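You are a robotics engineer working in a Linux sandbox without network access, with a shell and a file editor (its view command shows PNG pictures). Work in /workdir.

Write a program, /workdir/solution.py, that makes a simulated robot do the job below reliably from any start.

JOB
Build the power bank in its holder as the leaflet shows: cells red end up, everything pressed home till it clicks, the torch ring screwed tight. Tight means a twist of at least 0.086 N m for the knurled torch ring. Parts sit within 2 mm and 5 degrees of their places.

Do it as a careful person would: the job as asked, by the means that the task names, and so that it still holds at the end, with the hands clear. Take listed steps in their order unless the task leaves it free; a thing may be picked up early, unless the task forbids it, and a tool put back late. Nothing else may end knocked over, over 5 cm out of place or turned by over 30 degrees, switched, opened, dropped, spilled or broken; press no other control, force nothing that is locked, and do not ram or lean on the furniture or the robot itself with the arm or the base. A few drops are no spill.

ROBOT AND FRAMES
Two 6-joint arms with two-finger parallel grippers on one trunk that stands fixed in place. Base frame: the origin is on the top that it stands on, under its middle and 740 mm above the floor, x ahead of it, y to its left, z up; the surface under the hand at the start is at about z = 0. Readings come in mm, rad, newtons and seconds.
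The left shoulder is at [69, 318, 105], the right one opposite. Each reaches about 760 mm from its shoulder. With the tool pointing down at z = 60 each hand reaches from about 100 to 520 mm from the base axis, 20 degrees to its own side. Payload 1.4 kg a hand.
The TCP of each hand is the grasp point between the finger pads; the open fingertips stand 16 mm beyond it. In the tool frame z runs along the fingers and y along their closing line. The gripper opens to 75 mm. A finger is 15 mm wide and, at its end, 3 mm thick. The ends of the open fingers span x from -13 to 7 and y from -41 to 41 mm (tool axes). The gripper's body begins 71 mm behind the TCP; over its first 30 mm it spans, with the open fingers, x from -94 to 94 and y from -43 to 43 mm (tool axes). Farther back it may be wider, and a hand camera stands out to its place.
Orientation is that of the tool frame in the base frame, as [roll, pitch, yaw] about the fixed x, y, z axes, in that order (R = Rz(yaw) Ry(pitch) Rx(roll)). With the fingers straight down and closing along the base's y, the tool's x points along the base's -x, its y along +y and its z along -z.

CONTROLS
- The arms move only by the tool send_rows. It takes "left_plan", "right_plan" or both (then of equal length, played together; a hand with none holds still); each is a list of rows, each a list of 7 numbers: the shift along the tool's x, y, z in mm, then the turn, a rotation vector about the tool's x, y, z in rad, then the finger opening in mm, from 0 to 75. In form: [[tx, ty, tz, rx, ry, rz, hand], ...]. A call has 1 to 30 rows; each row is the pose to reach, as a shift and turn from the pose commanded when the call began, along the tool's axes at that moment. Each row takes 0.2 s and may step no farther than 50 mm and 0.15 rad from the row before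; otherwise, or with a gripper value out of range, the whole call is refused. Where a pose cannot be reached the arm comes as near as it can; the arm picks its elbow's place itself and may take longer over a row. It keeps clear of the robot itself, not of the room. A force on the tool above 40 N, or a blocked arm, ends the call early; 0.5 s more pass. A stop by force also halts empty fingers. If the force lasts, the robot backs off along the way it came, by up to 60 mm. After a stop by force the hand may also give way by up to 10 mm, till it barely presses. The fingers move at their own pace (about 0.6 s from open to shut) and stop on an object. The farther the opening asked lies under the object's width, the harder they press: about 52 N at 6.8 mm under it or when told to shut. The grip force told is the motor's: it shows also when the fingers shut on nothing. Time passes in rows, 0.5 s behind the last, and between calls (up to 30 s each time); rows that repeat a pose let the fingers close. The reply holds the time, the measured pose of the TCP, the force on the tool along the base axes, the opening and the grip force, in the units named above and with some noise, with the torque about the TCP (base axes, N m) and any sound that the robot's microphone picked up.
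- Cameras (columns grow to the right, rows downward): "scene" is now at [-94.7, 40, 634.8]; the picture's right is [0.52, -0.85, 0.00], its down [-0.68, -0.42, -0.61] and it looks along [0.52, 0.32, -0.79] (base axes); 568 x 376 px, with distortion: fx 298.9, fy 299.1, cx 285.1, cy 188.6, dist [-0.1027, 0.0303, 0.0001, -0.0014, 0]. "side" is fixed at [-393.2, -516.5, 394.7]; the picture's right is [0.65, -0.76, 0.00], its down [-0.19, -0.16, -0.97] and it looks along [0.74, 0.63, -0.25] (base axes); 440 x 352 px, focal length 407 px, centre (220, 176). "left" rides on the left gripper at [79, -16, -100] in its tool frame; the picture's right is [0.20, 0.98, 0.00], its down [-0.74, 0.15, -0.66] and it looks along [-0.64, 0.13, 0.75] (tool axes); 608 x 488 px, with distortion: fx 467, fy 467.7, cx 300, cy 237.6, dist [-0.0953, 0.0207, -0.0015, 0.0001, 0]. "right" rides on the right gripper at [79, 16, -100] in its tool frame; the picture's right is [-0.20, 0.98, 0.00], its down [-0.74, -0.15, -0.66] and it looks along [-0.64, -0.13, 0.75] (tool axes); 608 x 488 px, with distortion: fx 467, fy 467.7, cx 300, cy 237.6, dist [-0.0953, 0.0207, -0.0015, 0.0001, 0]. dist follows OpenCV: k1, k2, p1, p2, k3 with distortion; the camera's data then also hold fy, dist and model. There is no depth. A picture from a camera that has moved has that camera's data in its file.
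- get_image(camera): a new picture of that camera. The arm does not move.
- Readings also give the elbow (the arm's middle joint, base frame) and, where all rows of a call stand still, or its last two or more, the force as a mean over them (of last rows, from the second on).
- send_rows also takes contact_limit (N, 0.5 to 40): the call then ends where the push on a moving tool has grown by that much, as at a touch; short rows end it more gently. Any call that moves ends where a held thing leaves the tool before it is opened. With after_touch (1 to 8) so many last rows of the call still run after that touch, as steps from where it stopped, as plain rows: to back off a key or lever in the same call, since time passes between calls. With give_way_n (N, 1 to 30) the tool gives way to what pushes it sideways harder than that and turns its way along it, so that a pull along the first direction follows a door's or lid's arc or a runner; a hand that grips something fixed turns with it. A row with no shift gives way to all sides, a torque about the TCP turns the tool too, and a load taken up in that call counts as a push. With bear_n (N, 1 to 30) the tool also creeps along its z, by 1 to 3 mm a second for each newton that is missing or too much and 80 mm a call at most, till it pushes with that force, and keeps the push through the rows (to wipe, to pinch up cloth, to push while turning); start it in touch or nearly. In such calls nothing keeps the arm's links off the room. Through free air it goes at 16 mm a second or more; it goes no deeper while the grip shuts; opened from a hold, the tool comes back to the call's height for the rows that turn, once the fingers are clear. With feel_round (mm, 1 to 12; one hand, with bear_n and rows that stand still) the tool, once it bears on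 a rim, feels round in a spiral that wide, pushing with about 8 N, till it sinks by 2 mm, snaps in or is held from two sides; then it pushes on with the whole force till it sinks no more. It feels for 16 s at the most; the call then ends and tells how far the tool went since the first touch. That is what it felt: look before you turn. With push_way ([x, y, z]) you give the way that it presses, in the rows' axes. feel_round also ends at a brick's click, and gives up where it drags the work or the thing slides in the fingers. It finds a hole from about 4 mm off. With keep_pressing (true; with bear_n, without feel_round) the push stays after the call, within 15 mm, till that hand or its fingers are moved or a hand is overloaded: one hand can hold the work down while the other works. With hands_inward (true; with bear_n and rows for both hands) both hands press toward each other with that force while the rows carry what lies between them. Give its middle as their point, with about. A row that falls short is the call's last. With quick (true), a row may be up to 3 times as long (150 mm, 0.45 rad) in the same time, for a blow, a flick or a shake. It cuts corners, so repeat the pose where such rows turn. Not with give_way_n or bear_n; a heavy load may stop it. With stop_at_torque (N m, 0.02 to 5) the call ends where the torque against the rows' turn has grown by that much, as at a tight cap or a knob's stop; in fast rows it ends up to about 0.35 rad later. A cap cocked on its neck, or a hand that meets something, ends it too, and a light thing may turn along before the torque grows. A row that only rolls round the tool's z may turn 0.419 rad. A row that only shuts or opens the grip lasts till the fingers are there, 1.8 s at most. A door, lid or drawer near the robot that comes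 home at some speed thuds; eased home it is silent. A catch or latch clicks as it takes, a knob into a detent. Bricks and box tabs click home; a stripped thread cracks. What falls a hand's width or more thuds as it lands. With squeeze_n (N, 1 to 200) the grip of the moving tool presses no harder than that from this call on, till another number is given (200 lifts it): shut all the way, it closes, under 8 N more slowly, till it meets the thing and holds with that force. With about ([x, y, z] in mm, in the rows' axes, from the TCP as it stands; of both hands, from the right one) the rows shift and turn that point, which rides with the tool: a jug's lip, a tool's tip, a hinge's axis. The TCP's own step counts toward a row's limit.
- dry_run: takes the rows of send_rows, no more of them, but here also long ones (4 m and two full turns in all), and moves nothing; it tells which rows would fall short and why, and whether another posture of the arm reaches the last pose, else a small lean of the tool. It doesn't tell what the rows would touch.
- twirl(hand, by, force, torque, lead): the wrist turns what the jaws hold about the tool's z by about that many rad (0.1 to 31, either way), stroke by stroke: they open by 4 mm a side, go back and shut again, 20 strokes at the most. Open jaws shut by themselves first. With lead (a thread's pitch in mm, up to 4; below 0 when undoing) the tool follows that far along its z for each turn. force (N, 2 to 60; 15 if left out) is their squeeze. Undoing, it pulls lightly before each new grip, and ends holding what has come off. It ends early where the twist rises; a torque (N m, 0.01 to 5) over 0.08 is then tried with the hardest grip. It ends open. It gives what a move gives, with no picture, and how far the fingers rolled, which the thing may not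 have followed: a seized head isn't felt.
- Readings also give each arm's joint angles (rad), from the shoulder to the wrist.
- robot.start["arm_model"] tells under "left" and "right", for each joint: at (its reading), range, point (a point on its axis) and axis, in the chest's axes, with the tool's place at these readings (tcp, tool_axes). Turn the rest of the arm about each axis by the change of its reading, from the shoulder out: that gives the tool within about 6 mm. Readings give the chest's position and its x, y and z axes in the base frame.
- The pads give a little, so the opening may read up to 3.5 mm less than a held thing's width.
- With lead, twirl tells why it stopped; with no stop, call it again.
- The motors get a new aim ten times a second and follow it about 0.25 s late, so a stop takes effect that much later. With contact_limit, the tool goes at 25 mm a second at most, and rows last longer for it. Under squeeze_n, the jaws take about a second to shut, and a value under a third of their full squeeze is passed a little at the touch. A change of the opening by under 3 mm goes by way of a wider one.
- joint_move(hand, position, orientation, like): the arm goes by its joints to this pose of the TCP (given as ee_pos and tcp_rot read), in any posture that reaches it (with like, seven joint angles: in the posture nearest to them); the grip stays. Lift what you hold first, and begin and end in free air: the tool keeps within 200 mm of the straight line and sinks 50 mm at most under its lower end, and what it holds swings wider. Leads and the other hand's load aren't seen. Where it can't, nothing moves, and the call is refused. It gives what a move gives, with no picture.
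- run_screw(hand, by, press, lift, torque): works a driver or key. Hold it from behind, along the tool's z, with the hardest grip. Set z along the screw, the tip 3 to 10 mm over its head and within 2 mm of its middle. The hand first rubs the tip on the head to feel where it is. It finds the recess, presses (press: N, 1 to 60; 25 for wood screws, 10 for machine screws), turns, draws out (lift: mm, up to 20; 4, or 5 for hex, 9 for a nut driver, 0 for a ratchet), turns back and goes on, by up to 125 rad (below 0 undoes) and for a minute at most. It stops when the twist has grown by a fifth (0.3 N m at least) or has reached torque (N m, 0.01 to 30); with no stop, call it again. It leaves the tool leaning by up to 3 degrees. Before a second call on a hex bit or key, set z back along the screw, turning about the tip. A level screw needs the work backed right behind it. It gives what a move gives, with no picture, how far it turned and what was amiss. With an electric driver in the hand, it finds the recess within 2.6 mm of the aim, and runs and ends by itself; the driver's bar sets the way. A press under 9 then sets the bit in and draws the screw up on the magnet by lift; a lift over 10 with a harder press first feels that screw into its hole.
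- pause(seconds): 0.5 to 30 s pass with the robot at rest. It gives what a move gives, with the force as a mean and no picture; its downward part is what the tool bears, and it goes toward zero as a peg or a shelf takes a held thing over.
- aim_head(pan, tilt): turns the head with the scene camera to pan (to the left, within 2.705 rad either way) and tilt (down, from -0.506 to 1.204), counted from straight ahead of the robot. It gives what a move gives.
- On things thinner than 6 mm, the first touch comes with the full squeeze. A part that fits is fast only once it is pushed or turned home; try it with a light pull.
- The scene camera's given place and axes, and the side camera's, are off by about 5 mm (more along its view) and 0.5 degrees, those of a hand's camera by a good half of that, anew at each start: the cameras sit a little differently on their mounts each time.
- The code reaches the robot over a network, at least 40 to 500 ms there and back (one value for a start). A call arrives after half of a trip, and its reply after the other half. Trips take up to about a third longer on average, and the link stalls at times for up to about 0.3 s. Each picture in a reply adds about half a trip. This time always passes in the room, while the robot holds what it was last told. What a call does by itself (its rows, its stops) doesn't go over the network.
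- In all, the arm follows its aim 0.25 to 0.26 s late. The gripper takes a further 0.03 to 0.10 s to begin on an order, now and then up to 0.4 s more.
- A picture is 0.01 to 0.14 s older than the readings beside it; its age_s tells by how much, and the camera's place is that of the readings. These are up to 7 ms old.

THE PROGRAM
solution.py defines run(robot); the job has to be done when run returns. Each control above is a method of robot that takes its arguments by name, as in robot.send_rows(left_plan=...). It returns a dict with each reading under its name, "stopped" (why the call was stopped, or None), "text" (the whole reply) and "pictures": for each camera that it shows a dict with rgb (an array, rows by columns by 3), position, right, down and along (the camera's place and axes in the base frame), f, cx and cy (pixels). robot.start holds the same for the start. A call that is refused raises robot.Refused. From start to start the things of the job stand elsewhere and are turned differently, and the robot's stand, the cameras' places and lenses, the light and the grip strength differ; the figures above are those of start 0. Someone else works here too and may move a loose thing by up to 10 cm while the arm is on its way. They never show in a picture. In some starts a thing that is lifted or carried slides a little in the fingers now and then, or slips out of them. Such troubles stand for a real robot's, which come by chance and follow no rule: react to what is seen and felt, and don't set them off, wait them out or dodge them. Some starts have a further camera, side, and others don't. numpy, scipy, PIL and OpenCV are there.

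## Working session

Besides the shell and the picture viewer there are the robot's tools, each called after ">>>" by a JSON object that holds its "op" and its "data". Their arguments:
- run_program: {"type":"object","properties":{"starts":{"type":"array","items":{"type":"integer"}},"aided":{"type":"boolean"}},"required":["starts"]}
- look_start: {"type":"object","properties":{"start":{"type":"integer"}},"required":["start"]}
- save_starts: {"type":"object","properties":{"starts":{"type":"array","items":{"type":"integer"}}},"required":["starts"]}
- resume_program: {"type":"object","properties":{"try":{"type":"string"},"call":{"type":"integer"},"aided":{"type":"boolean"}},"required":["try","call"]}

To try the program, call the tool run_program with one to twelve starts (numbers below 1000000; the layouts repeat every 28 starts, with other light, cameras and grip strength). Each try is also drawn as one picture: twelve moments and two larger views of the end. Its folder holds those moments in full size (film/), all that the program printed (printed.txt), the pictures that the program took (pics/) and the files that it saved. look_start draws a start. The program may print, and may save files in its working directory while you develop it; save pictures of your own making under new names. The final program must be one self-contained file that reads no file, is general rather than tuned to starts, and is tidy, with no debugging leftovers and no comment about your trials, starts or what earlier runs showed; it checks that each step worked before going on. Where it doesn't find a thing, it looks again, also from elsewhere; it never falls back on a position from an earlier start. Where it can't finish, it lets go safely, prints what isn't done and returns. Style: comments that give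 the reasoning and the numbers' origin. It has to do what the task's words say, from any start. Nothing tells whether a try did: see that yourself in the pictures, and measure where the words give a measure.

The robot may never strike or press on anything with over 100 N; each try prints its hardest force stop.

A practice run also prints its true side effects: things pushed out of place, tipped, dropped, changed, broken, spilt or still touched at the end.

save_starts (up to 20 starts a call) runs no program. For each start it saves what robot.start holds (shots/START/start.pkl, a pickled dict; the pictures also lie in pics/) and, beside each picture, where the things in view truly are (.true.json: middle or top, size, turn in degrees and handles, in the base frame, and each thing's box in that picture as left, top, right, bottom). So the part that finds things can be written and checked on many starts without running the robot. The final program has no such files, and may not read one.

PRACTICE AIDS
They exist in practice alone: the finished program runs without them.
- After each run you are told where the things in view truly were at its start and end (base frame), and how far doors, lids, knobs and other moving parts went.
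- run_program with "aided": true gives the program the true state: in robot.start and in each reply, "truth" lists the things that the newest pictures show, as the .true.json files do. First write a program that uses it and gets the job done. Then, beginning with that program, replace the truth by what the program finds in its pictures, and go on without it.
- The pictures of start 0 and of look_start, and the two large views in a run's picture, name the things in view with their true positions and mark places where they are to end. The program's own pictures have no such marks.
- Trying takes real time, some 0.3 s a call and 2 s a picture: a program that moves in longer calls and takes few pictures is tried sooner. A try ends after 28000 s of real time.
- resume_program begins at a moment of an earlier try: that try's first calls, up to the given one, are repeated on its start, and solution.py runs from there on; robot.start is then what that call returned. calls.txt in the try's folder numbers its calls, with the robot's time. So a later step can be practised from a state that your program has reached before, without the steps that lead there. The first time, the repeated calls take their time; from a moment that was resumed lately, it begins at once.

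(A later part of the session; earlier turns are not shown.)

View /workdir/runs/029_start38/film.png

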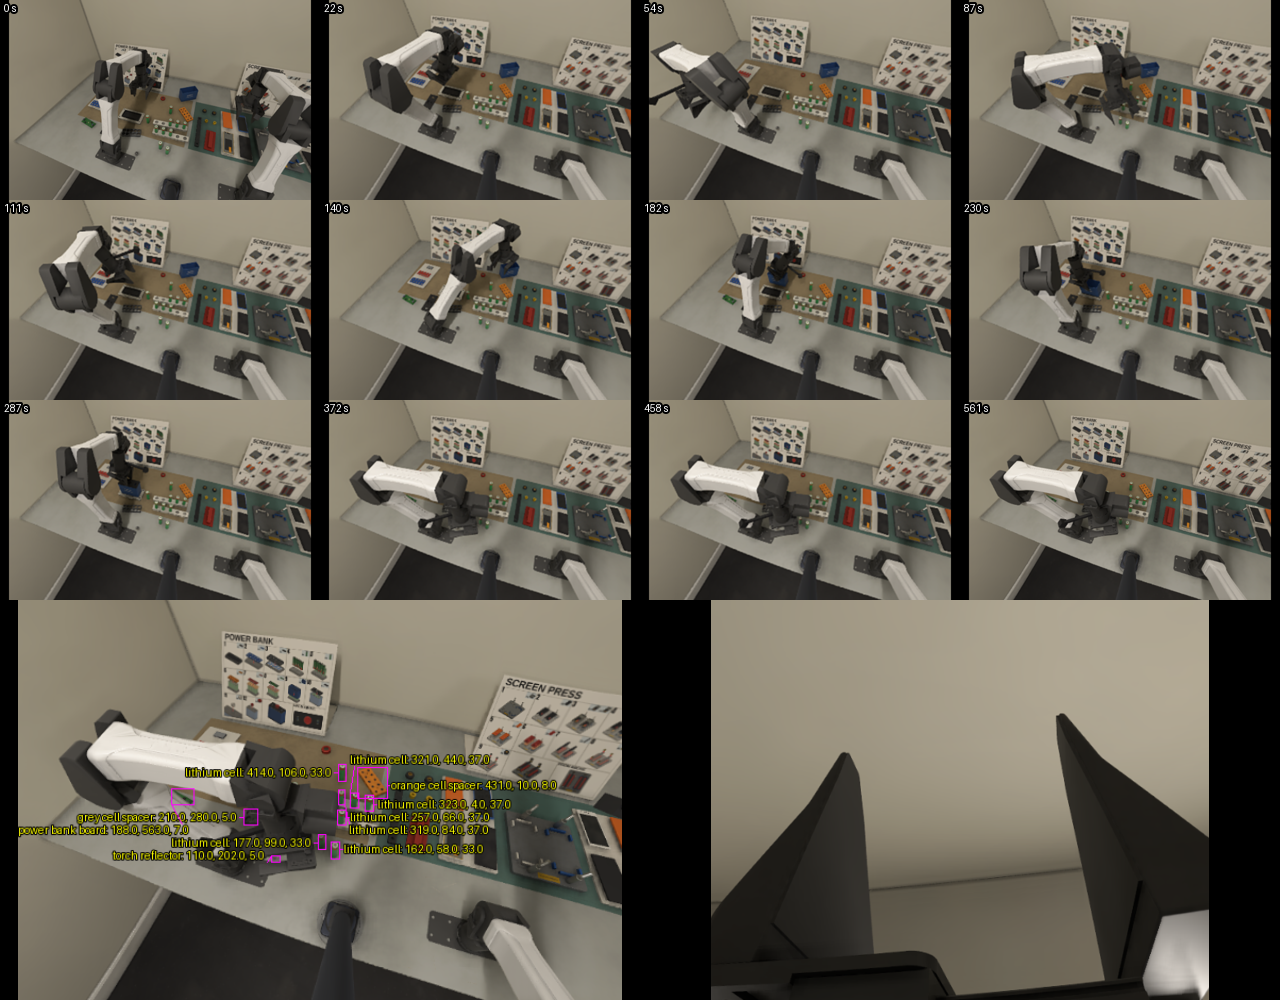

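```bash
cd /workdir && ls && cat mk.sh && wc src/*.py dev/*.py
```

```text
cal1.pkl
data.py
dev
dry.pkl
dump.py
dump.txt
ed.py
fit9.pkl
kt.py
lg.sh
mk.sh
mont.py
off.py
old
pics
runs
shapes_dev.py
shots
show.py
sight.pkl
solution.py
sq.sh
src
start0
t1.py
t10.py
t11.py
t12.py
t13.py
t14.py
t15.py
t16.py
t17.py
t18.py
t19.py
t2.py
t20.py
t21.py
t22.py
t23.py
t3.py
t30.py
t31.py
t32.py
t33.py
t34.py
t4.py
t5.py
t6.py
t7.py
t8.py
t9.py
top.py
v
#!/bin/bash
cat src/*.py dev/base.py "$@" > solution.py
   138    612   4113 src/10_kin.py
   189   1450   9885 src/20_cam.py
   179   1484   9747 src/30_parts.py
   177   1195   8893 src/40_arm.py
   336   2610  18946 src/45_move.py
   121    986   7428 src/50_find.py
   279   1903  15745 src/55_bench.py
   318   2477  19249 src/60_plan.py
   302   2008  16673 src/70_job.py
    37    140   2271 dev/base.py
    65    181   3326 dev/collect.py
    17     47   1051 dev/e1.py
    50     86   3514 dev/e2.py
    38     66   2945 dev/e3.py
    60    118   4510 dev/e4.py
    74    218   5272 dev/ex.py
    35     94   1665 dev/fric.py
     2      3     39 dev/full.py
    17     29    902 dev/play.py
    14     24    717 dev/ring.py
     7     19    311 dev/s1.py
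    22    101   1321 dev/s2.py
    19     67   1207 dev/s3.py
    14     48    766 dev/survey.py
     3      5     73 dev/top.py
  2513  15971 140569 total
```

```bash
cd /workdir && cat src/10_kin.py src/20_cam.py src/30_parts.py
```

```text
import collections
import functools
import itertools

import numpy as np
import cv2
from scipy.spatial.transform import Rotation

# ----------------------------------------------------------------------------
# Poses. A pose is a 4 x 4 matrix, in mm.
# ----------------------------------------------------------------------------
DEG = np.pi / 180


def shift(x=0.0, y=0.0, z=0.0):
    T = np.eye(4)
    T[:3, 3] = x, y, z
    return T


def turn(axis, angle):
    """A turn about x, y or z (axis 0, 1, 2)."""
    i, j = (axis + 1) % 3, (axis + 2) % 3
    T = np.eye(4)
    T[i, i] = T[j, j] = np.cos(angle)
    T[j, i] = np.sin(angle)
    T[i, j] = -T[j, i]
    return T


def from_vec(v):
    """The pose of a shift (first three numbers) and a rotation vector (last three)."""
    T = np.eye(4)
    T[:3, :3] = cv2.Rodrigues(np.array(v[3:6], float))[0]
    T[:3, 3] = v[:3]
    return T


def to_vec(T):
    return np.r_[T[:3, 3], Rotation.from_matrix(T[:3, :3]).as_rotvec()]


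def inv(T):
    U = np.eye(4)
    U[:3, :3] = T[:3, :3].T
    U[:3, 3] = -T[:3, :3].T @ T[:3, 3]
    return U


def apply(T, points):
    return np.asarray(points, float) @ T[:3, :3].T + T[:3, 3]


def flat(x, y, z=0.0, yaw=0.0):
    """The pose of a thing that lies level."""
    return shift(x, y, z) @ turn(2, yaw)


def apart(T, U):
    """The level distance between two poses."""
    return np.linalg.norm((T - U)[:2, 3])


def yaw_of(T):
    return np.arctan2(T[1, 0], T[0, 0])


def tilt_of(T):
    return np.arccos(np.clip(abs(T[2, 2]), 0, 1))


def wrap(angle, period=2 * np.pi):
    return (angle + period / 2) % period - period / 2


DOWN = np.diag([-1.0, 1.0, -1.0, 1.0])  # the tool, fingers down and closing along y

# ----------------------------------------------------------------------------
# The arm. Link lengths and joint ranges are those of robot.start["arm_model"].
# Joint angles here count from the posture with the upper arm upright, the
# forearm level and the fingers down, with the same signs for both arms.
# ----------------------------------------------------------------------------
ARM_BASE = {"left": np.array([60.0, 300.0, 105.0]), "right": np.array([60.0, -300.0, 105.0])}
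JOINT_AXIS = (2, 1, 1, 1, 0, 2)
LINKS = (shift(20, 0, 0), shift(0, 0, 264), shift(245, 0, 60), shift(0, 0, -74), np.eye(4),
         shift(-44, 0, -166.3) @ DOWN)
STRETCHED = -np.arctan2(245, 60)  # the elbow when it is straight
JOINT_LOW = np.array([-2.58, -1.535, STRETCHED + 0.2, -3.106, -1.535, -2.059])
JOINT_HIGH = np.array([2.58, 2.059, 1.483, -0.035, 1.535, 2.059])


def joint_frames(hand, q):
    """The frame behind each of the six joints, and last the tool's."""
    T = shift(*ARM_BASE[hand])
    frames = []
    for axis, angle, link in zip(JOINT_AXIS, q, LINKS):
        T = T @ turn(axis, angle)
        frames.append(T)
        T = T @ link
    return frames + [T]


def tool_at(hand, q):
    return joint_frames(hand, q)[-1]


def joints_for(hand, T):
    """The elbow-up joint angles for a tool pose, or None beyond the arm's length."""
    W = T @ inv(LINKS[5])
    p = W[:3, 3] - ARM_BASE[hand]
    q1 = np.arctan2(p[1], p[0])
    R = (turn(2, -q1) @ W)[:3, :3]
    pitch = np.arctan2(R[0, 2], R[2, 2])
    q5 = -np.arcsin(np.clip(R[1, 2], -1, 1))
    q6 = np.arctan2(R[1, 0], R[1, 1])
    r = np.hypot(p[0], p[1]) - 20 + 74 * np.sin(pitch)
    z = p[2] + 74 * np.cos(pitch)
    upper, fore = 264.0, np.hypot(245, 60)
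    c = (r * r + z * z - upper ** 2 - fore ** 2) / (2 * upper * fore)
    if abs(c) > 0.985:
        return None
    elbow = np.arccos(c)
    q2 = np.arctan2(r, z) - np.arctan2(fore * np.sin(elbow), upper + fore * c)
    q3 = elbow + STRETCHED
    return np.array([q1, q2, q3, pitch - q2 - q3, q5, q6])


def read_pose(reply, hand):
    T = shift(*reply[hand + "_ee_pos"])
    T[:3, :3] = Rotation.from_euler("xyz", reply[hand + "_tcp_rot"]).as_matrix()
    return T


def read_joints(reply, hand):
    a = reply[hand + "_joint angles"]
    s = 1 if hand == "left" else -1
    return np.array([-s * a[0], a[1], a[3] - np.pi / 2, a[4] - np.pi / 2, s * (a[5] - np.pi / 2), s * a[6]])


# ----------------------------------------------------------------------------
# Pictures, and fitting a thing's edges to them.
# ----------------------------------------------------------------------------
EDGE_NOISE = 0.6  # px; three times an edge point's scatter, as neighbouring points err alike


class Picture:
    """A picture with its lens. pose is the camera's pose in the base frame, as well as it is known."""

    def __init__(self, data):
        self.rgb = np.ascontiguousarray(data["rgb"])
        self.height, self.width = self.rgb.shape[:2]
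        self.focal = np.array([data["f"], data.get("fy", data["f"])], float)
        self.centre = np.array([data["cx"], data["cy"]], float)
        self.dist = np.array(data.get("dist", np.zeros(5)), float)
        self.pose = shift(*data["position"])
        axes = np.column_stack([data["right"], data["down"], data["along"]])
        self.pose[:3, :3] = Rotation.from_matrix(axes).as_matrix()
        self.smooth = cv2.GaussianBlur(self.rgb.astype(np.float32), (0, 0), 0.7)
        self.clear = np.ones((self.height, self.width), bool)  # False where the robot hides the room

    def project(self, P):
        """Pixels of points given in the camera's frame."""
        z = np.maximum(P[..., 2], 1.0)
        x, y = np.clip(P[..., 0] / z, -3, 3), np.clip(P[..., 1] / z, -3, 3)
        k1, k2, p1, p2, k3 = self.dist
        r2 = x * x + y * y
        g = 1 + r2 * (k1 + r2 * (k2 + r2 * k3))
        u = x * g + 2 * p1 * x * y + p2 * (r2 + 2 * x * x)
        v = y * g + p1 * (r2 + 2 * y * y) + 2 * p2 * x * y
        return np.stack([u, v], -1) * self.focal + self.centre

    def pixels(self, points):
        """Pixels of points given in the base frame."""
        return self.project(apply(inv(self.pose), points))

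    def rays(self, uv):
        K = np.array([[self.focal[0], 0, self.centre[0]], [0, self.focal[1], self.centre[1]], [0, 0, 1]])
        xy = cv2.undistortPoints(np.array(uv, float).reshape(-1, 1, 2), K, self.dist)[:, 0]
        return np.c_[xy, np.ones(len(xy))]

    def on_plane(self, uv, z):
        """Where the pixels' rays meet the level plane at height z."""
        d = self.rays(uv) @ self.pose[:3, :3].T
        return self.pose[:3, 3] + d * ((z - self.pose[2, 3]) / np.minimum(d[:, 2:], -1e-3))

    def sees(self, uv, margin=2):
        u, v = np.rint(uv[..., 0]).astype(int), np.rint(uv[..., 1]).astype(int)
        inside = (u >= margin) & (u < self.width - margin) & (v >= margin) & (v < self.height - margin)
        return inside & self.clear[np.clip(v, 0, self.height - 1), np.clip(u, 0, self.width - 1)]


def sample(image, uv):
    """The image's values at a two-dimensional array of pixels."""
    uv = uv.astype(np.float32)
    return cv2.remap(image, uv[..., 0], uv[..., 1], cv2.INTER_LINEAR, borderMode=cv2.BORDER_REPLICATE)


# An edge is an array with a row for each point on it: the point (3), the edge's way (3), a way that leads
# from its inner side to its outer (3), and weights (3) that sum the logarithms of red, green and blue
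# to a value that falls by 1 or more from the inner side to the outer. Zero weights take any contrast.
def line(a, b, out, colour, count):
    a, b = np.array(a, float), np.array(b, float)
    points = a + (np.arange(count)[:, None] + 0.5) / count * (b - a)
    return np.c_[points, np.tile(np.r_[(b - a) / np.linalg.norm(b - a), out, colour], (count, 1))]


def circle(x, y, z, radius, colour, count, middle=0.0, span=2 * np.pi):
    a = middle + span * ((np.arange(count) + 0.5) / count - 0.5)
    c, s, o = np.cos(a), np.sin(a), np.zeros(count)
    return np.c_[x + radius * c, y + radius * s, z + o, -s, c, o, c, s, o, np.tile(colour, (count, 1))]


def sides(length, width, corner):
    """A rectangle's four sides without the rounded corners: ends, outward way and a count of points."""
    for out, half, across, count in (((1, 0), length / 2, width / 2, 12), ((-1, 0), length / 2, width / 2, 12),
                                     ((0, 1), width / 2, length / 2, 24), ((0, -1), width / 2, length / 2, 24)):
        out = np.array(out, float)
        along = np.array([-out[1], out[0]]) * (across - corner)
        yield out * half - along, out * half + along, out, count


def box_outline(eye, length, width, low, high, corner, colour):
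    """The outline of a box as the eye sees it: the foot of the near sides and the top of the far ones."""
    edges = []
    for a, b, out, count in sides(length, width, corner):
        z = low if (eye[:2] - a) @ out > 0 else high
        if z is not None:
            edges.append(line((*a, z), (*b, z), (*out, 0), colour, count))
    return edges


def hidden(eye, points, low, high):
    """Which points the box from corner low to corner high hides from the eye."""
    d = points - eye
    d = np.where(abs(d) < 1e-9, 1e-9, d)
    a, b = (np.array(low) - eye) / d, (np.array(high) - eye) / d
    enter, leave = np.minimum(a, b).max(-1), np.maximum(a, b).min(-1)
    return (enter < leave) & (enter < 1) & (leave > 0)


def moved(T, shape, eye):
    """The edges of a shape that has the pose T."""
    edges, R = shape(apply(inv(T), eye)), T[:3, :3]
    return np.c_[apply(T, edges[:, :3]), edges[:, 3:6] @ R.T, edges[:, 6:9] @ R.T, edges[:, 9:]]


def find_edges(picture, edges, T, reach):
    """Looks across each edge point, reach pixels either way. T takes the points to the camera's frame.

    Gives the points that were found, the picture's normal at each, the place along it where the
    edge lies, and the number of points in sight."""
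    P = apply(T, edges[:, :3])
    uv = picture.project(P)
    way = picture.project(P + 0.2 * edges[:, 3:6] @ T[:3, :3].T) - uv
    out = picture.project(P + 0.2 * edges[:, 6:9] @ T[:3, :3].T) - uv
    normal = np.c_[-way[:, 1], way[:, 0]] / (np.linalg.norm(way, axis=1, keepdims=True) + 1e-9)
    normal *= np.where((normal * out).sum(1) < 0, -1, 1)[:, None]
    seen = picture.sees(uv, 4) & (P[:, 2] > 30)
    edges, uv, normal = edges[seen], uv[seen], normal[seen]
    if not len(edges):
        return edges[:, :3], normal, np.zeros(0), 0
    steps = np.arange(-np.ceil(reach) - 2, np.ceil(reach) + 2.1, 0.5)
    across = uv[:, None] + steps[:, None] * normal[:, None]
    rgb = sample(picture.smooth, across)
    # The place of an edge comes from the plain values, as the lens blurs those evenly; its kind from the logarithms.
    slope = np.linalg.norm(rgb[:, 2:] - rgb[:, :-2], axis=2)
    before, here, after = slope[:, 2:-4], slope[:, 3:-3], slope[:, 4:-2]
    log = np.log(rgb + 12)
    fall = log[:, :-8] - log[:, 8:]
    score = np.where(edges[:, 9:].any(1)[:, None], (fall * edges[:, None, 9:]).sum(2), 3 * np.linalg.norm(fall, axis=2))
    at = steps[4:-4] + 0.25 * (after - before) / np.maximum(2 * here - before - after, 1e-3)
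    good = (here >= before) & (here > after) & (here > 2) & (score > 0.3) & picture.sees(across[:, 4:-4])
    merit = np.where(good, np.minimum(score, 1.2) * here ** 0.25 * (1 - 0.5 * (steps[4:-4] / (reach + 1)) ** 2), 0)
    best = merit.argmax(1)
    found = good.any(1)
    place = (uv * normal).sum(1) + at[np.arange(len(at)), best]
    return edges[found, :3], normal[found], place[found], len(edges)


class Fit:
    """A thing's pose in the camera's frame, as its edges in one picture give it.

    shape(eye) lists the edges; prior is the inverse covariance of the guess, in the thing's axes.
    info is the same for what the picture alone tells, share the part of the edge points in sight that fit."""

    def __init__(self, picture, shape, guess, prior, reaches=(8, 5, 3, 2), start=None):
        T = guess if start is None else start
        self.share, self.count, self.info, self.pull = 0.0, 0, np.zeros((6, 6)), np.zeros(6)
        for reach in reaches:
            points, normal, place, in_sight = find_edges(picture, shape(inv(T)[:3, 3]), T, reach)
            if len(points) < 6:
                self.share, self.count = 0.0, 0
                break
            for width in (reach, 0.7 * reach, 0.5 * reach, 0.5 * reach):
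                P = apply(T, points)
                uv = picture.project(P)
                miss = place - (uv * normal).sum(1)
                # What a millimetre along each of the thing's axes does to the point, across its edge.
                slope = np.stack([((picture.project(P + 0.01 * T[:3, k]) - uv) * normal).sum(1) * 100
                                  for k in range(3)], 1)
                J = np.c_[slope, np.cross(points, slope)]
                weight = np.clip(1 - (miss / (width + 0.3)) ** 2, 0, 1) ** 2 / EDGE_NOISE ** 2
                self.info, self.pull = (J.T * weight) @ J, J.T @ (weight * miss)
                step = np.linalg.solve(self.info + prior, self.pull + prior @ to_vec(inv(T) @ guess))
                self.pull = self.pull - self.info @ step
                T = T @ from_vec(step)
            fits = abs(miss) < 0.9
            self.count, self.share = int(fits.sum()), fits.sum() / in_sight
            self.points, self.normal, self.place = points[fits], normal[fits], place[fits]
        self.pose = T


def best_fit(picture, shape, guess, prior, reaches, offsets=((0, 0, 0),)):
    """The best of the fits that begin with each of these reaches, at each of these offsets from the guess."""
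    return max((Fit(picture, shape, guess, prior, [reach] + [less for less in (20, 14, 8, 5, 3, 2) if less < reach], guess @ shift(*offset))
                for offset in offsets for reach in reaches), key=lambda fit: fit.count)


def around(step, count=1):
    """Level offsets on a square grid, the nearest first."""
    return sorted(itertools.product(np.arange(-count, count + 1) * step, repeat=2), key=np.linalg.norm)


def spread(*sigmas):
    """The inverse covariance for these standard deviations: three in mm, three in degrees."""
    return np.diag(1 / (np.array(sigmas) * [1, 1, 1, DEG, DEG, DEG]) ** 2)



# ----------------------------------------------------------------------------
# The things. Each one's frame lies in the middle of its underside, with x along its length.
# Sizes were measured in the hand cameras' pictures, with the cells' pitch of 21 mm as the scale.
# ----------------------------------------------------------------------------
ANY, BRIGHT = np.zeros(3), np.ones(3) / 3
BLUE, RED, GREEN = np.array([-1.0, 0, 1]), np.array([1.0, -1, 0]), np.array([-0.7, 1, -0.3])
GRID = [(21.0 * i, 10.5 * j) for j in (-1, 1) for i in range(-2, 3)]
HOLDER_TOP = 12.0
TOPPLED = shift(z=9) @ turn(1, 90 * DEG) @ shift(z=-32.5)  # a cell that lies with its red end along x


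def rectangle(x, y, z, length, width, colour, count):
    return [line((*a + (x, y), z), (*b + (x, y), z), (*out, 0), colour, max(2, round(count * np.linalg.norm(b - a) / length)))
            for a, b, out, _ in sides(length, width, 0.8)]


def can_sides(eye, radius, low, high, colour, count):
    """The two lines along which the eye grazes an upright cylinder."""
    if np.hypot(*eye[:2]) < 1.5 * radius:
        return []
    toward, aside = np.arctan2(eye[1], eye[0]), np.arccos(radius / np.hypot(*eye[:2]))
    outs = [np.array([np.cos(a), np.sin(a), 0]) for a in (toward - aside, toward + aside)]
    return [line(radius * out + (0, 0, low), radius * out + (0, 0, high), out, colour, count) for out in outs]


def holder_edges(eye):
    """The white plate, its four screws and the black foot with its rim."""
    top = HOLDER_TOP
    edges = box_outline(eye, 149.85, 80.08, None, top, 6, 2 * BRIGHT + BLUE)
    edges += box_outline(eye, 116.6, 53.8, top, None, 4, -BRIGHT)
    for a, b, out, count in sides(111.2, 48.2, 3):
        if (a - eye[:2]) @ out > 0.62 * (eye[2] - top):
            edges.append(line((*a, top + 6.24), (*b, top + 6.24), (*out, 0), -BRIGHT, count))
    for a, b, out, count in sides(116.6, 53.8, 4):
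        if 0 < (a - eye[:2]) @ out < 0.3 * (eye[2] - top):
            edges.append(line((*a, top), (*b, top), (*out, 0), -BRIGHT, count))
    return np.vstack(edges + [circle(x, y, top + 2.58, 1.8, -2 * BRIGHT, 10) for x in (-66.93, 66.93) for y in (-29.97, 29.97)])


def blue_edges(eye):
    return np.vstack(box_outline(eye, 106.1, 43.15, 0, 2, 2, 1.5 * BLUE) + [circle(x, y, 2, 6, -1.5 * BLUE, 12) for x, y in GRID])


def grey_edges(eye):
    """The outline and the far half of each hole's rim, behind which the shaded wall shows."""
    holes = [circle(x, y, 10, 9.3, -4 * BRIGHT, 12, np.arctan2(y - eye[1], x - eye[0]), 3.0) for x, y in GRID]
    return np.vstack(box_outline(eye, 106.8, 44, 0, 10, 2, ANY) + holes)


def orange_edges(eye):
    return np.vstack(box_outline(eye, 106.8, 43.8, 0, 10, 3, -1.5 * BLUE) + [circle(x, y, 10, 4, BLUE, 12) for x, y in GRID])


def red_edges(eye):
    strips = [edge for y in (-10.5, 10.5) for edge in rectangle(0, y, 2, 92.35, 6.3, -1.5 * RED, 16)]
    return np.vstack(box_outline(eye, 99.6, 37.55, 0, 2, 2, 1.5 * RED) + strips)


def board_edges(eye):
    """The green plate, its lamp and its two chips, less what its two sockets hide."""
    edges = box_outline(eye, 97.7, 35.7, 4.4, 6, 2, 2 * GREEN) + [circle(0, 0, 6.5, 3.1, BRIGHT, 12)]
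    for at in np.array([(18, 9, 0), (-18, -9, 0)]):
        edges += [edge[1::len(edge) // 4] + np.r_[at, np.zeros(9)] for edge in box_outline(eye - at, 9, 9, 6, 7.5, 1, -2 * GREEN)]
    edges = np.vstack(edges)
    for x in (-40, 40):
        edges = edges[~hidden(eye, edges[:, :3], (x - 4.5, -8, 6), (x + 4.5, 8, 15))]
    return edges


def sleeve_outline(eye):
    """The outline, with the two upright corners that the eye grazes."""
    edges = box_outline(eye, 115.7, 52.7, 0, 80, 4, 1.5 * BLUE)
    for way in np.array([(-1, -1), (-1, 1), (1, -1), (1, 1)]):
        if (eye[:2] * way > (57.85, 26.35)).sum() == 1:
            corner = np.r_[way * (55.85, 24.35), np.zeros(10)]
            grazed = sorted(can_sides(eye - corner[:3], 2, 3, 77, 1.5 * BLUE, 16), key=lambda edge: edge[0, 6:8] @ way)
            edges += [edge + corner for edge in grazed[1:]]
    return np.vstack(edges)


def sleeve_edges(eye):
    """A side that is seen at a flat angle mirrors the table: it is hardly blue, but still darker."""
    edges = sleeve_outline(eye)
    edges[(edges[:, 2] < 79) & (((eye - edges[:, :3]) * edges[:, 6:9]).sum(1) < 0.3 * np.linalg.norm(eye)), 9:] -= BRIGHT
    return edges


def held_sleeve_edges(eye):
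    """In the hand little of the outline shows, but the lower rim does, through the sleeve."""
    rim = np.vstack(rectangle(0, 0, 0, 112, 49, -1.5 * BLUE, 30))
    mouth = rim[:, :2] + (eye[:2] - rim[:, :2]) * 80 / eye[2]
    return np.vstack([sleeve_outline(eye), rim[(abs(mouth) < (55, 23.5)).all(1)]])


def cover_edges(eye):
    """The outline, the windows for the sockets and the neck's bore."""
    windows = [edge for x in (-40.1, 40.1) for edge in rectangle(x, 0, 10.6, 8.5, 15.9, ANY, 3)]
    return np.vstack(box_outline(eye, 116, 52.75, 6.6, 10.6, 5, ANY) + windows + [circle(0, 0, 18, 10.06, -3 * BRIGHT, 32)])


def reflector_edges(eye):
    """Both sides of the rim; the rest mirrors the room. From afar the rim is bright, and the lens blurs it to some 3 pixels.
    Near by it may mirror the dark hand."""
    half, colour = max(0.7, np.linalg.norm(eye) / 330), 4 * BRIGHT * (np.linalg.norm(eye) > 190)
    return np.vstack([circle(0, 0, 10, 9.32 + half, colour, 32), circle(0, 0, 10, 9.32 - half, -colour, 32)])


def ring_edges(eye):
    toward = np.arctan2(eye[1], eye[0])
    return np.vstack([circle(0, 0, 12, 15.7, 1.5 * RED, 24, toward + np.pi, 3.0), circle(0, 0, 0, 15.7, 1.5 * RED, 20, toward, 2.4),
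                      circle(0, 0, 12, 8.8, -1.5 * RED, 20, toward, 3.4)] + can_sides(eye, 15.7, 1, 11, 1.5 * RED, 4))


def cell_top_edges(eye):
    """The white disc in its thin green rim, whose colour is lost from afar."""
    return circle(0, 0, 64, 7.42, -2.5 * GREEN + BRIGHT * (np.linalg.norm(eye) > 280), 32)


def cell_edges(eye):
    """The top and the red band. The glossy sides mirror the room, so they only serve to tell a cell from afar."""
    toward, edges = np.arctan2(eye[1], eye[0]), [cell_top_edges(eye)]
    if np.hypot(*eye[:2]) > 9 + 0.25 * (eye[2] - 64):
        edges.append(circle(0, 0, 54.57, 8.83, RED, 12, toward, 1.9))
        edges += can_sides(eye, 8.7, 20, 40, 4 * GREEN, 10) if np.linalg.norm(eye) > 280 else [circle(0, 0, 62.22, 8.83, -RED, 12, toward, 2)]
    return np.vstack(edges)


def held_cell_edges(eye):
    """In the air the cell's foot shows too, and tells how it hangs."""
    return np.vstack([cell_edges(eye), circle(0, 0, 0, 9, 4 * GREEN, 24, np.arctan2(eye[1], eye[0]), 2.6)])


def lying_cell_edges(eye):
    """The green and the red stretch of both sides, the band's two borders and the far end."""
    def flank(eye):
        toward = np.arctan2(eye[1], eye[0])
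        return np.vstack(can_sides(eye, 8.8, 2, 52, 3 * GREEN, 16) + can_sides(eye, 8.8, 56, 61, 2 * RED, 4)
                         + [circle(0, 0, z, 8.83, ANY, 8, toward, 2.2) for z in (0, 54.57, 62.22)])
    return moved(TOPPLED, flank, eye)


def rack_edges(eye):
    holes = [circle(x, 0, 18, 9.74, -2 * BRIGHT, 8, np.arctan2(eye[1], eye[0] - x), 3.0) for x in range(-80, 81, 40)]
    return np.vstack(box_outline(eye, 199.8, 30.4, None, 18, 4, 2 * BRIGHT + BLUE) + box_outline(eye, 199.8, 30.4, 0, None, 4, ANY) + holes)


class Kind:
    """A kind of thing: its edges, its size, how high over its underside the fingertips take it,
    the heights at which it may rest, how many of it the job has, and its edges when it is held."""

    def __init__(self, name, edges, size, tip=None, rests=(0,), count=1, held_edges=None):
        self.name, self.edges, self.held_edges, self.size = name, edges, held_edges or edges, np.array(size, float)
        self.tip, self.rests, self.count = tip, rests, count
        self.round = size[0] == size[1]
        self.period = 15 if self.round else 360 if edges is lying_cell_edges else 180  # a turn (degrees) that leaves it the same
        self.offsets = around(1.4, int(edges is reflector_edges))  # where fits begin: the two sides of a thin rim look alike
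        if self.round:
            self.corners = np.vstack([circle(0, 0, z, size[0] / 2, ANY, 12)[:, :3] for z in (0, size[2])])
        else:
            self.corners = np.array([(x, y, z) for x in np.linspace(-0.5, 0.5, 7) for y in (-0.5, 0, 0.5) for z in (0, 1)]) * size
        every = np.unique(np.vstack([edges(np.array([x, y, 300.0])) for x in (-150, 150) for y in (-150, 150)]).round(3), axis=0)
        self.template = every[every[:, 5] == 0][::max(1, len(every) // 90)]  # the level edges, as seen from all sides


BLUE_PLATE = Kind("blue contact plate", blue_edges, (107, 44, 2), -2, (12, 0))  # on a block of the tray, or on the table
GREY_SPACER = Kind("grey cell spacer", grey_edges, (107, 44, 10), 5.7)
CELL = Kind("cell", cell_edges, (18, 18, 65), 58.5, (4, 0), 10, held_cell_edges)  # in a rack, or on the table
LYING_CELL = Kind("lying cell", lying_cell_edges, (65, 18, 18), 3, count=0)
ORANGE_SPACER = Kind("orange cell spacer", orange_edges, (107, 44, 10), 2.5)
RED_PLATE = Kind("red contact plate", red_edges, (100, 38, 2), -2, (12, 0))
BOARD = Kind("board", board_edges, (98, 36, 7), 1.5, (3,))  # on anything
SLEEVE = Kind("sleeve", sleeve_edges, (116, 53, 80), 35, held_edges=held_sleeve_edges)
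COVER = Kind("cover", cover_edges, (116, 53, 11), 6)
REFLECTOR = Kind("reflector", reflector_edges, (20, 20, 10), 4.5)
RING = Kind("torch ring", ring_edges, (32, 32, 12), 3.5)
RACK = Kind("rack", rack_edges, (200, 31, 18), count=2)
KINDS = (BLUE_PLATE, ORANGE_SPACER, RED_PLATE, BOARD, SLEEVE, GREY_SPACER, COVER, RACK, CELL, LYING_CELL, RING, REFLECTOR)
```

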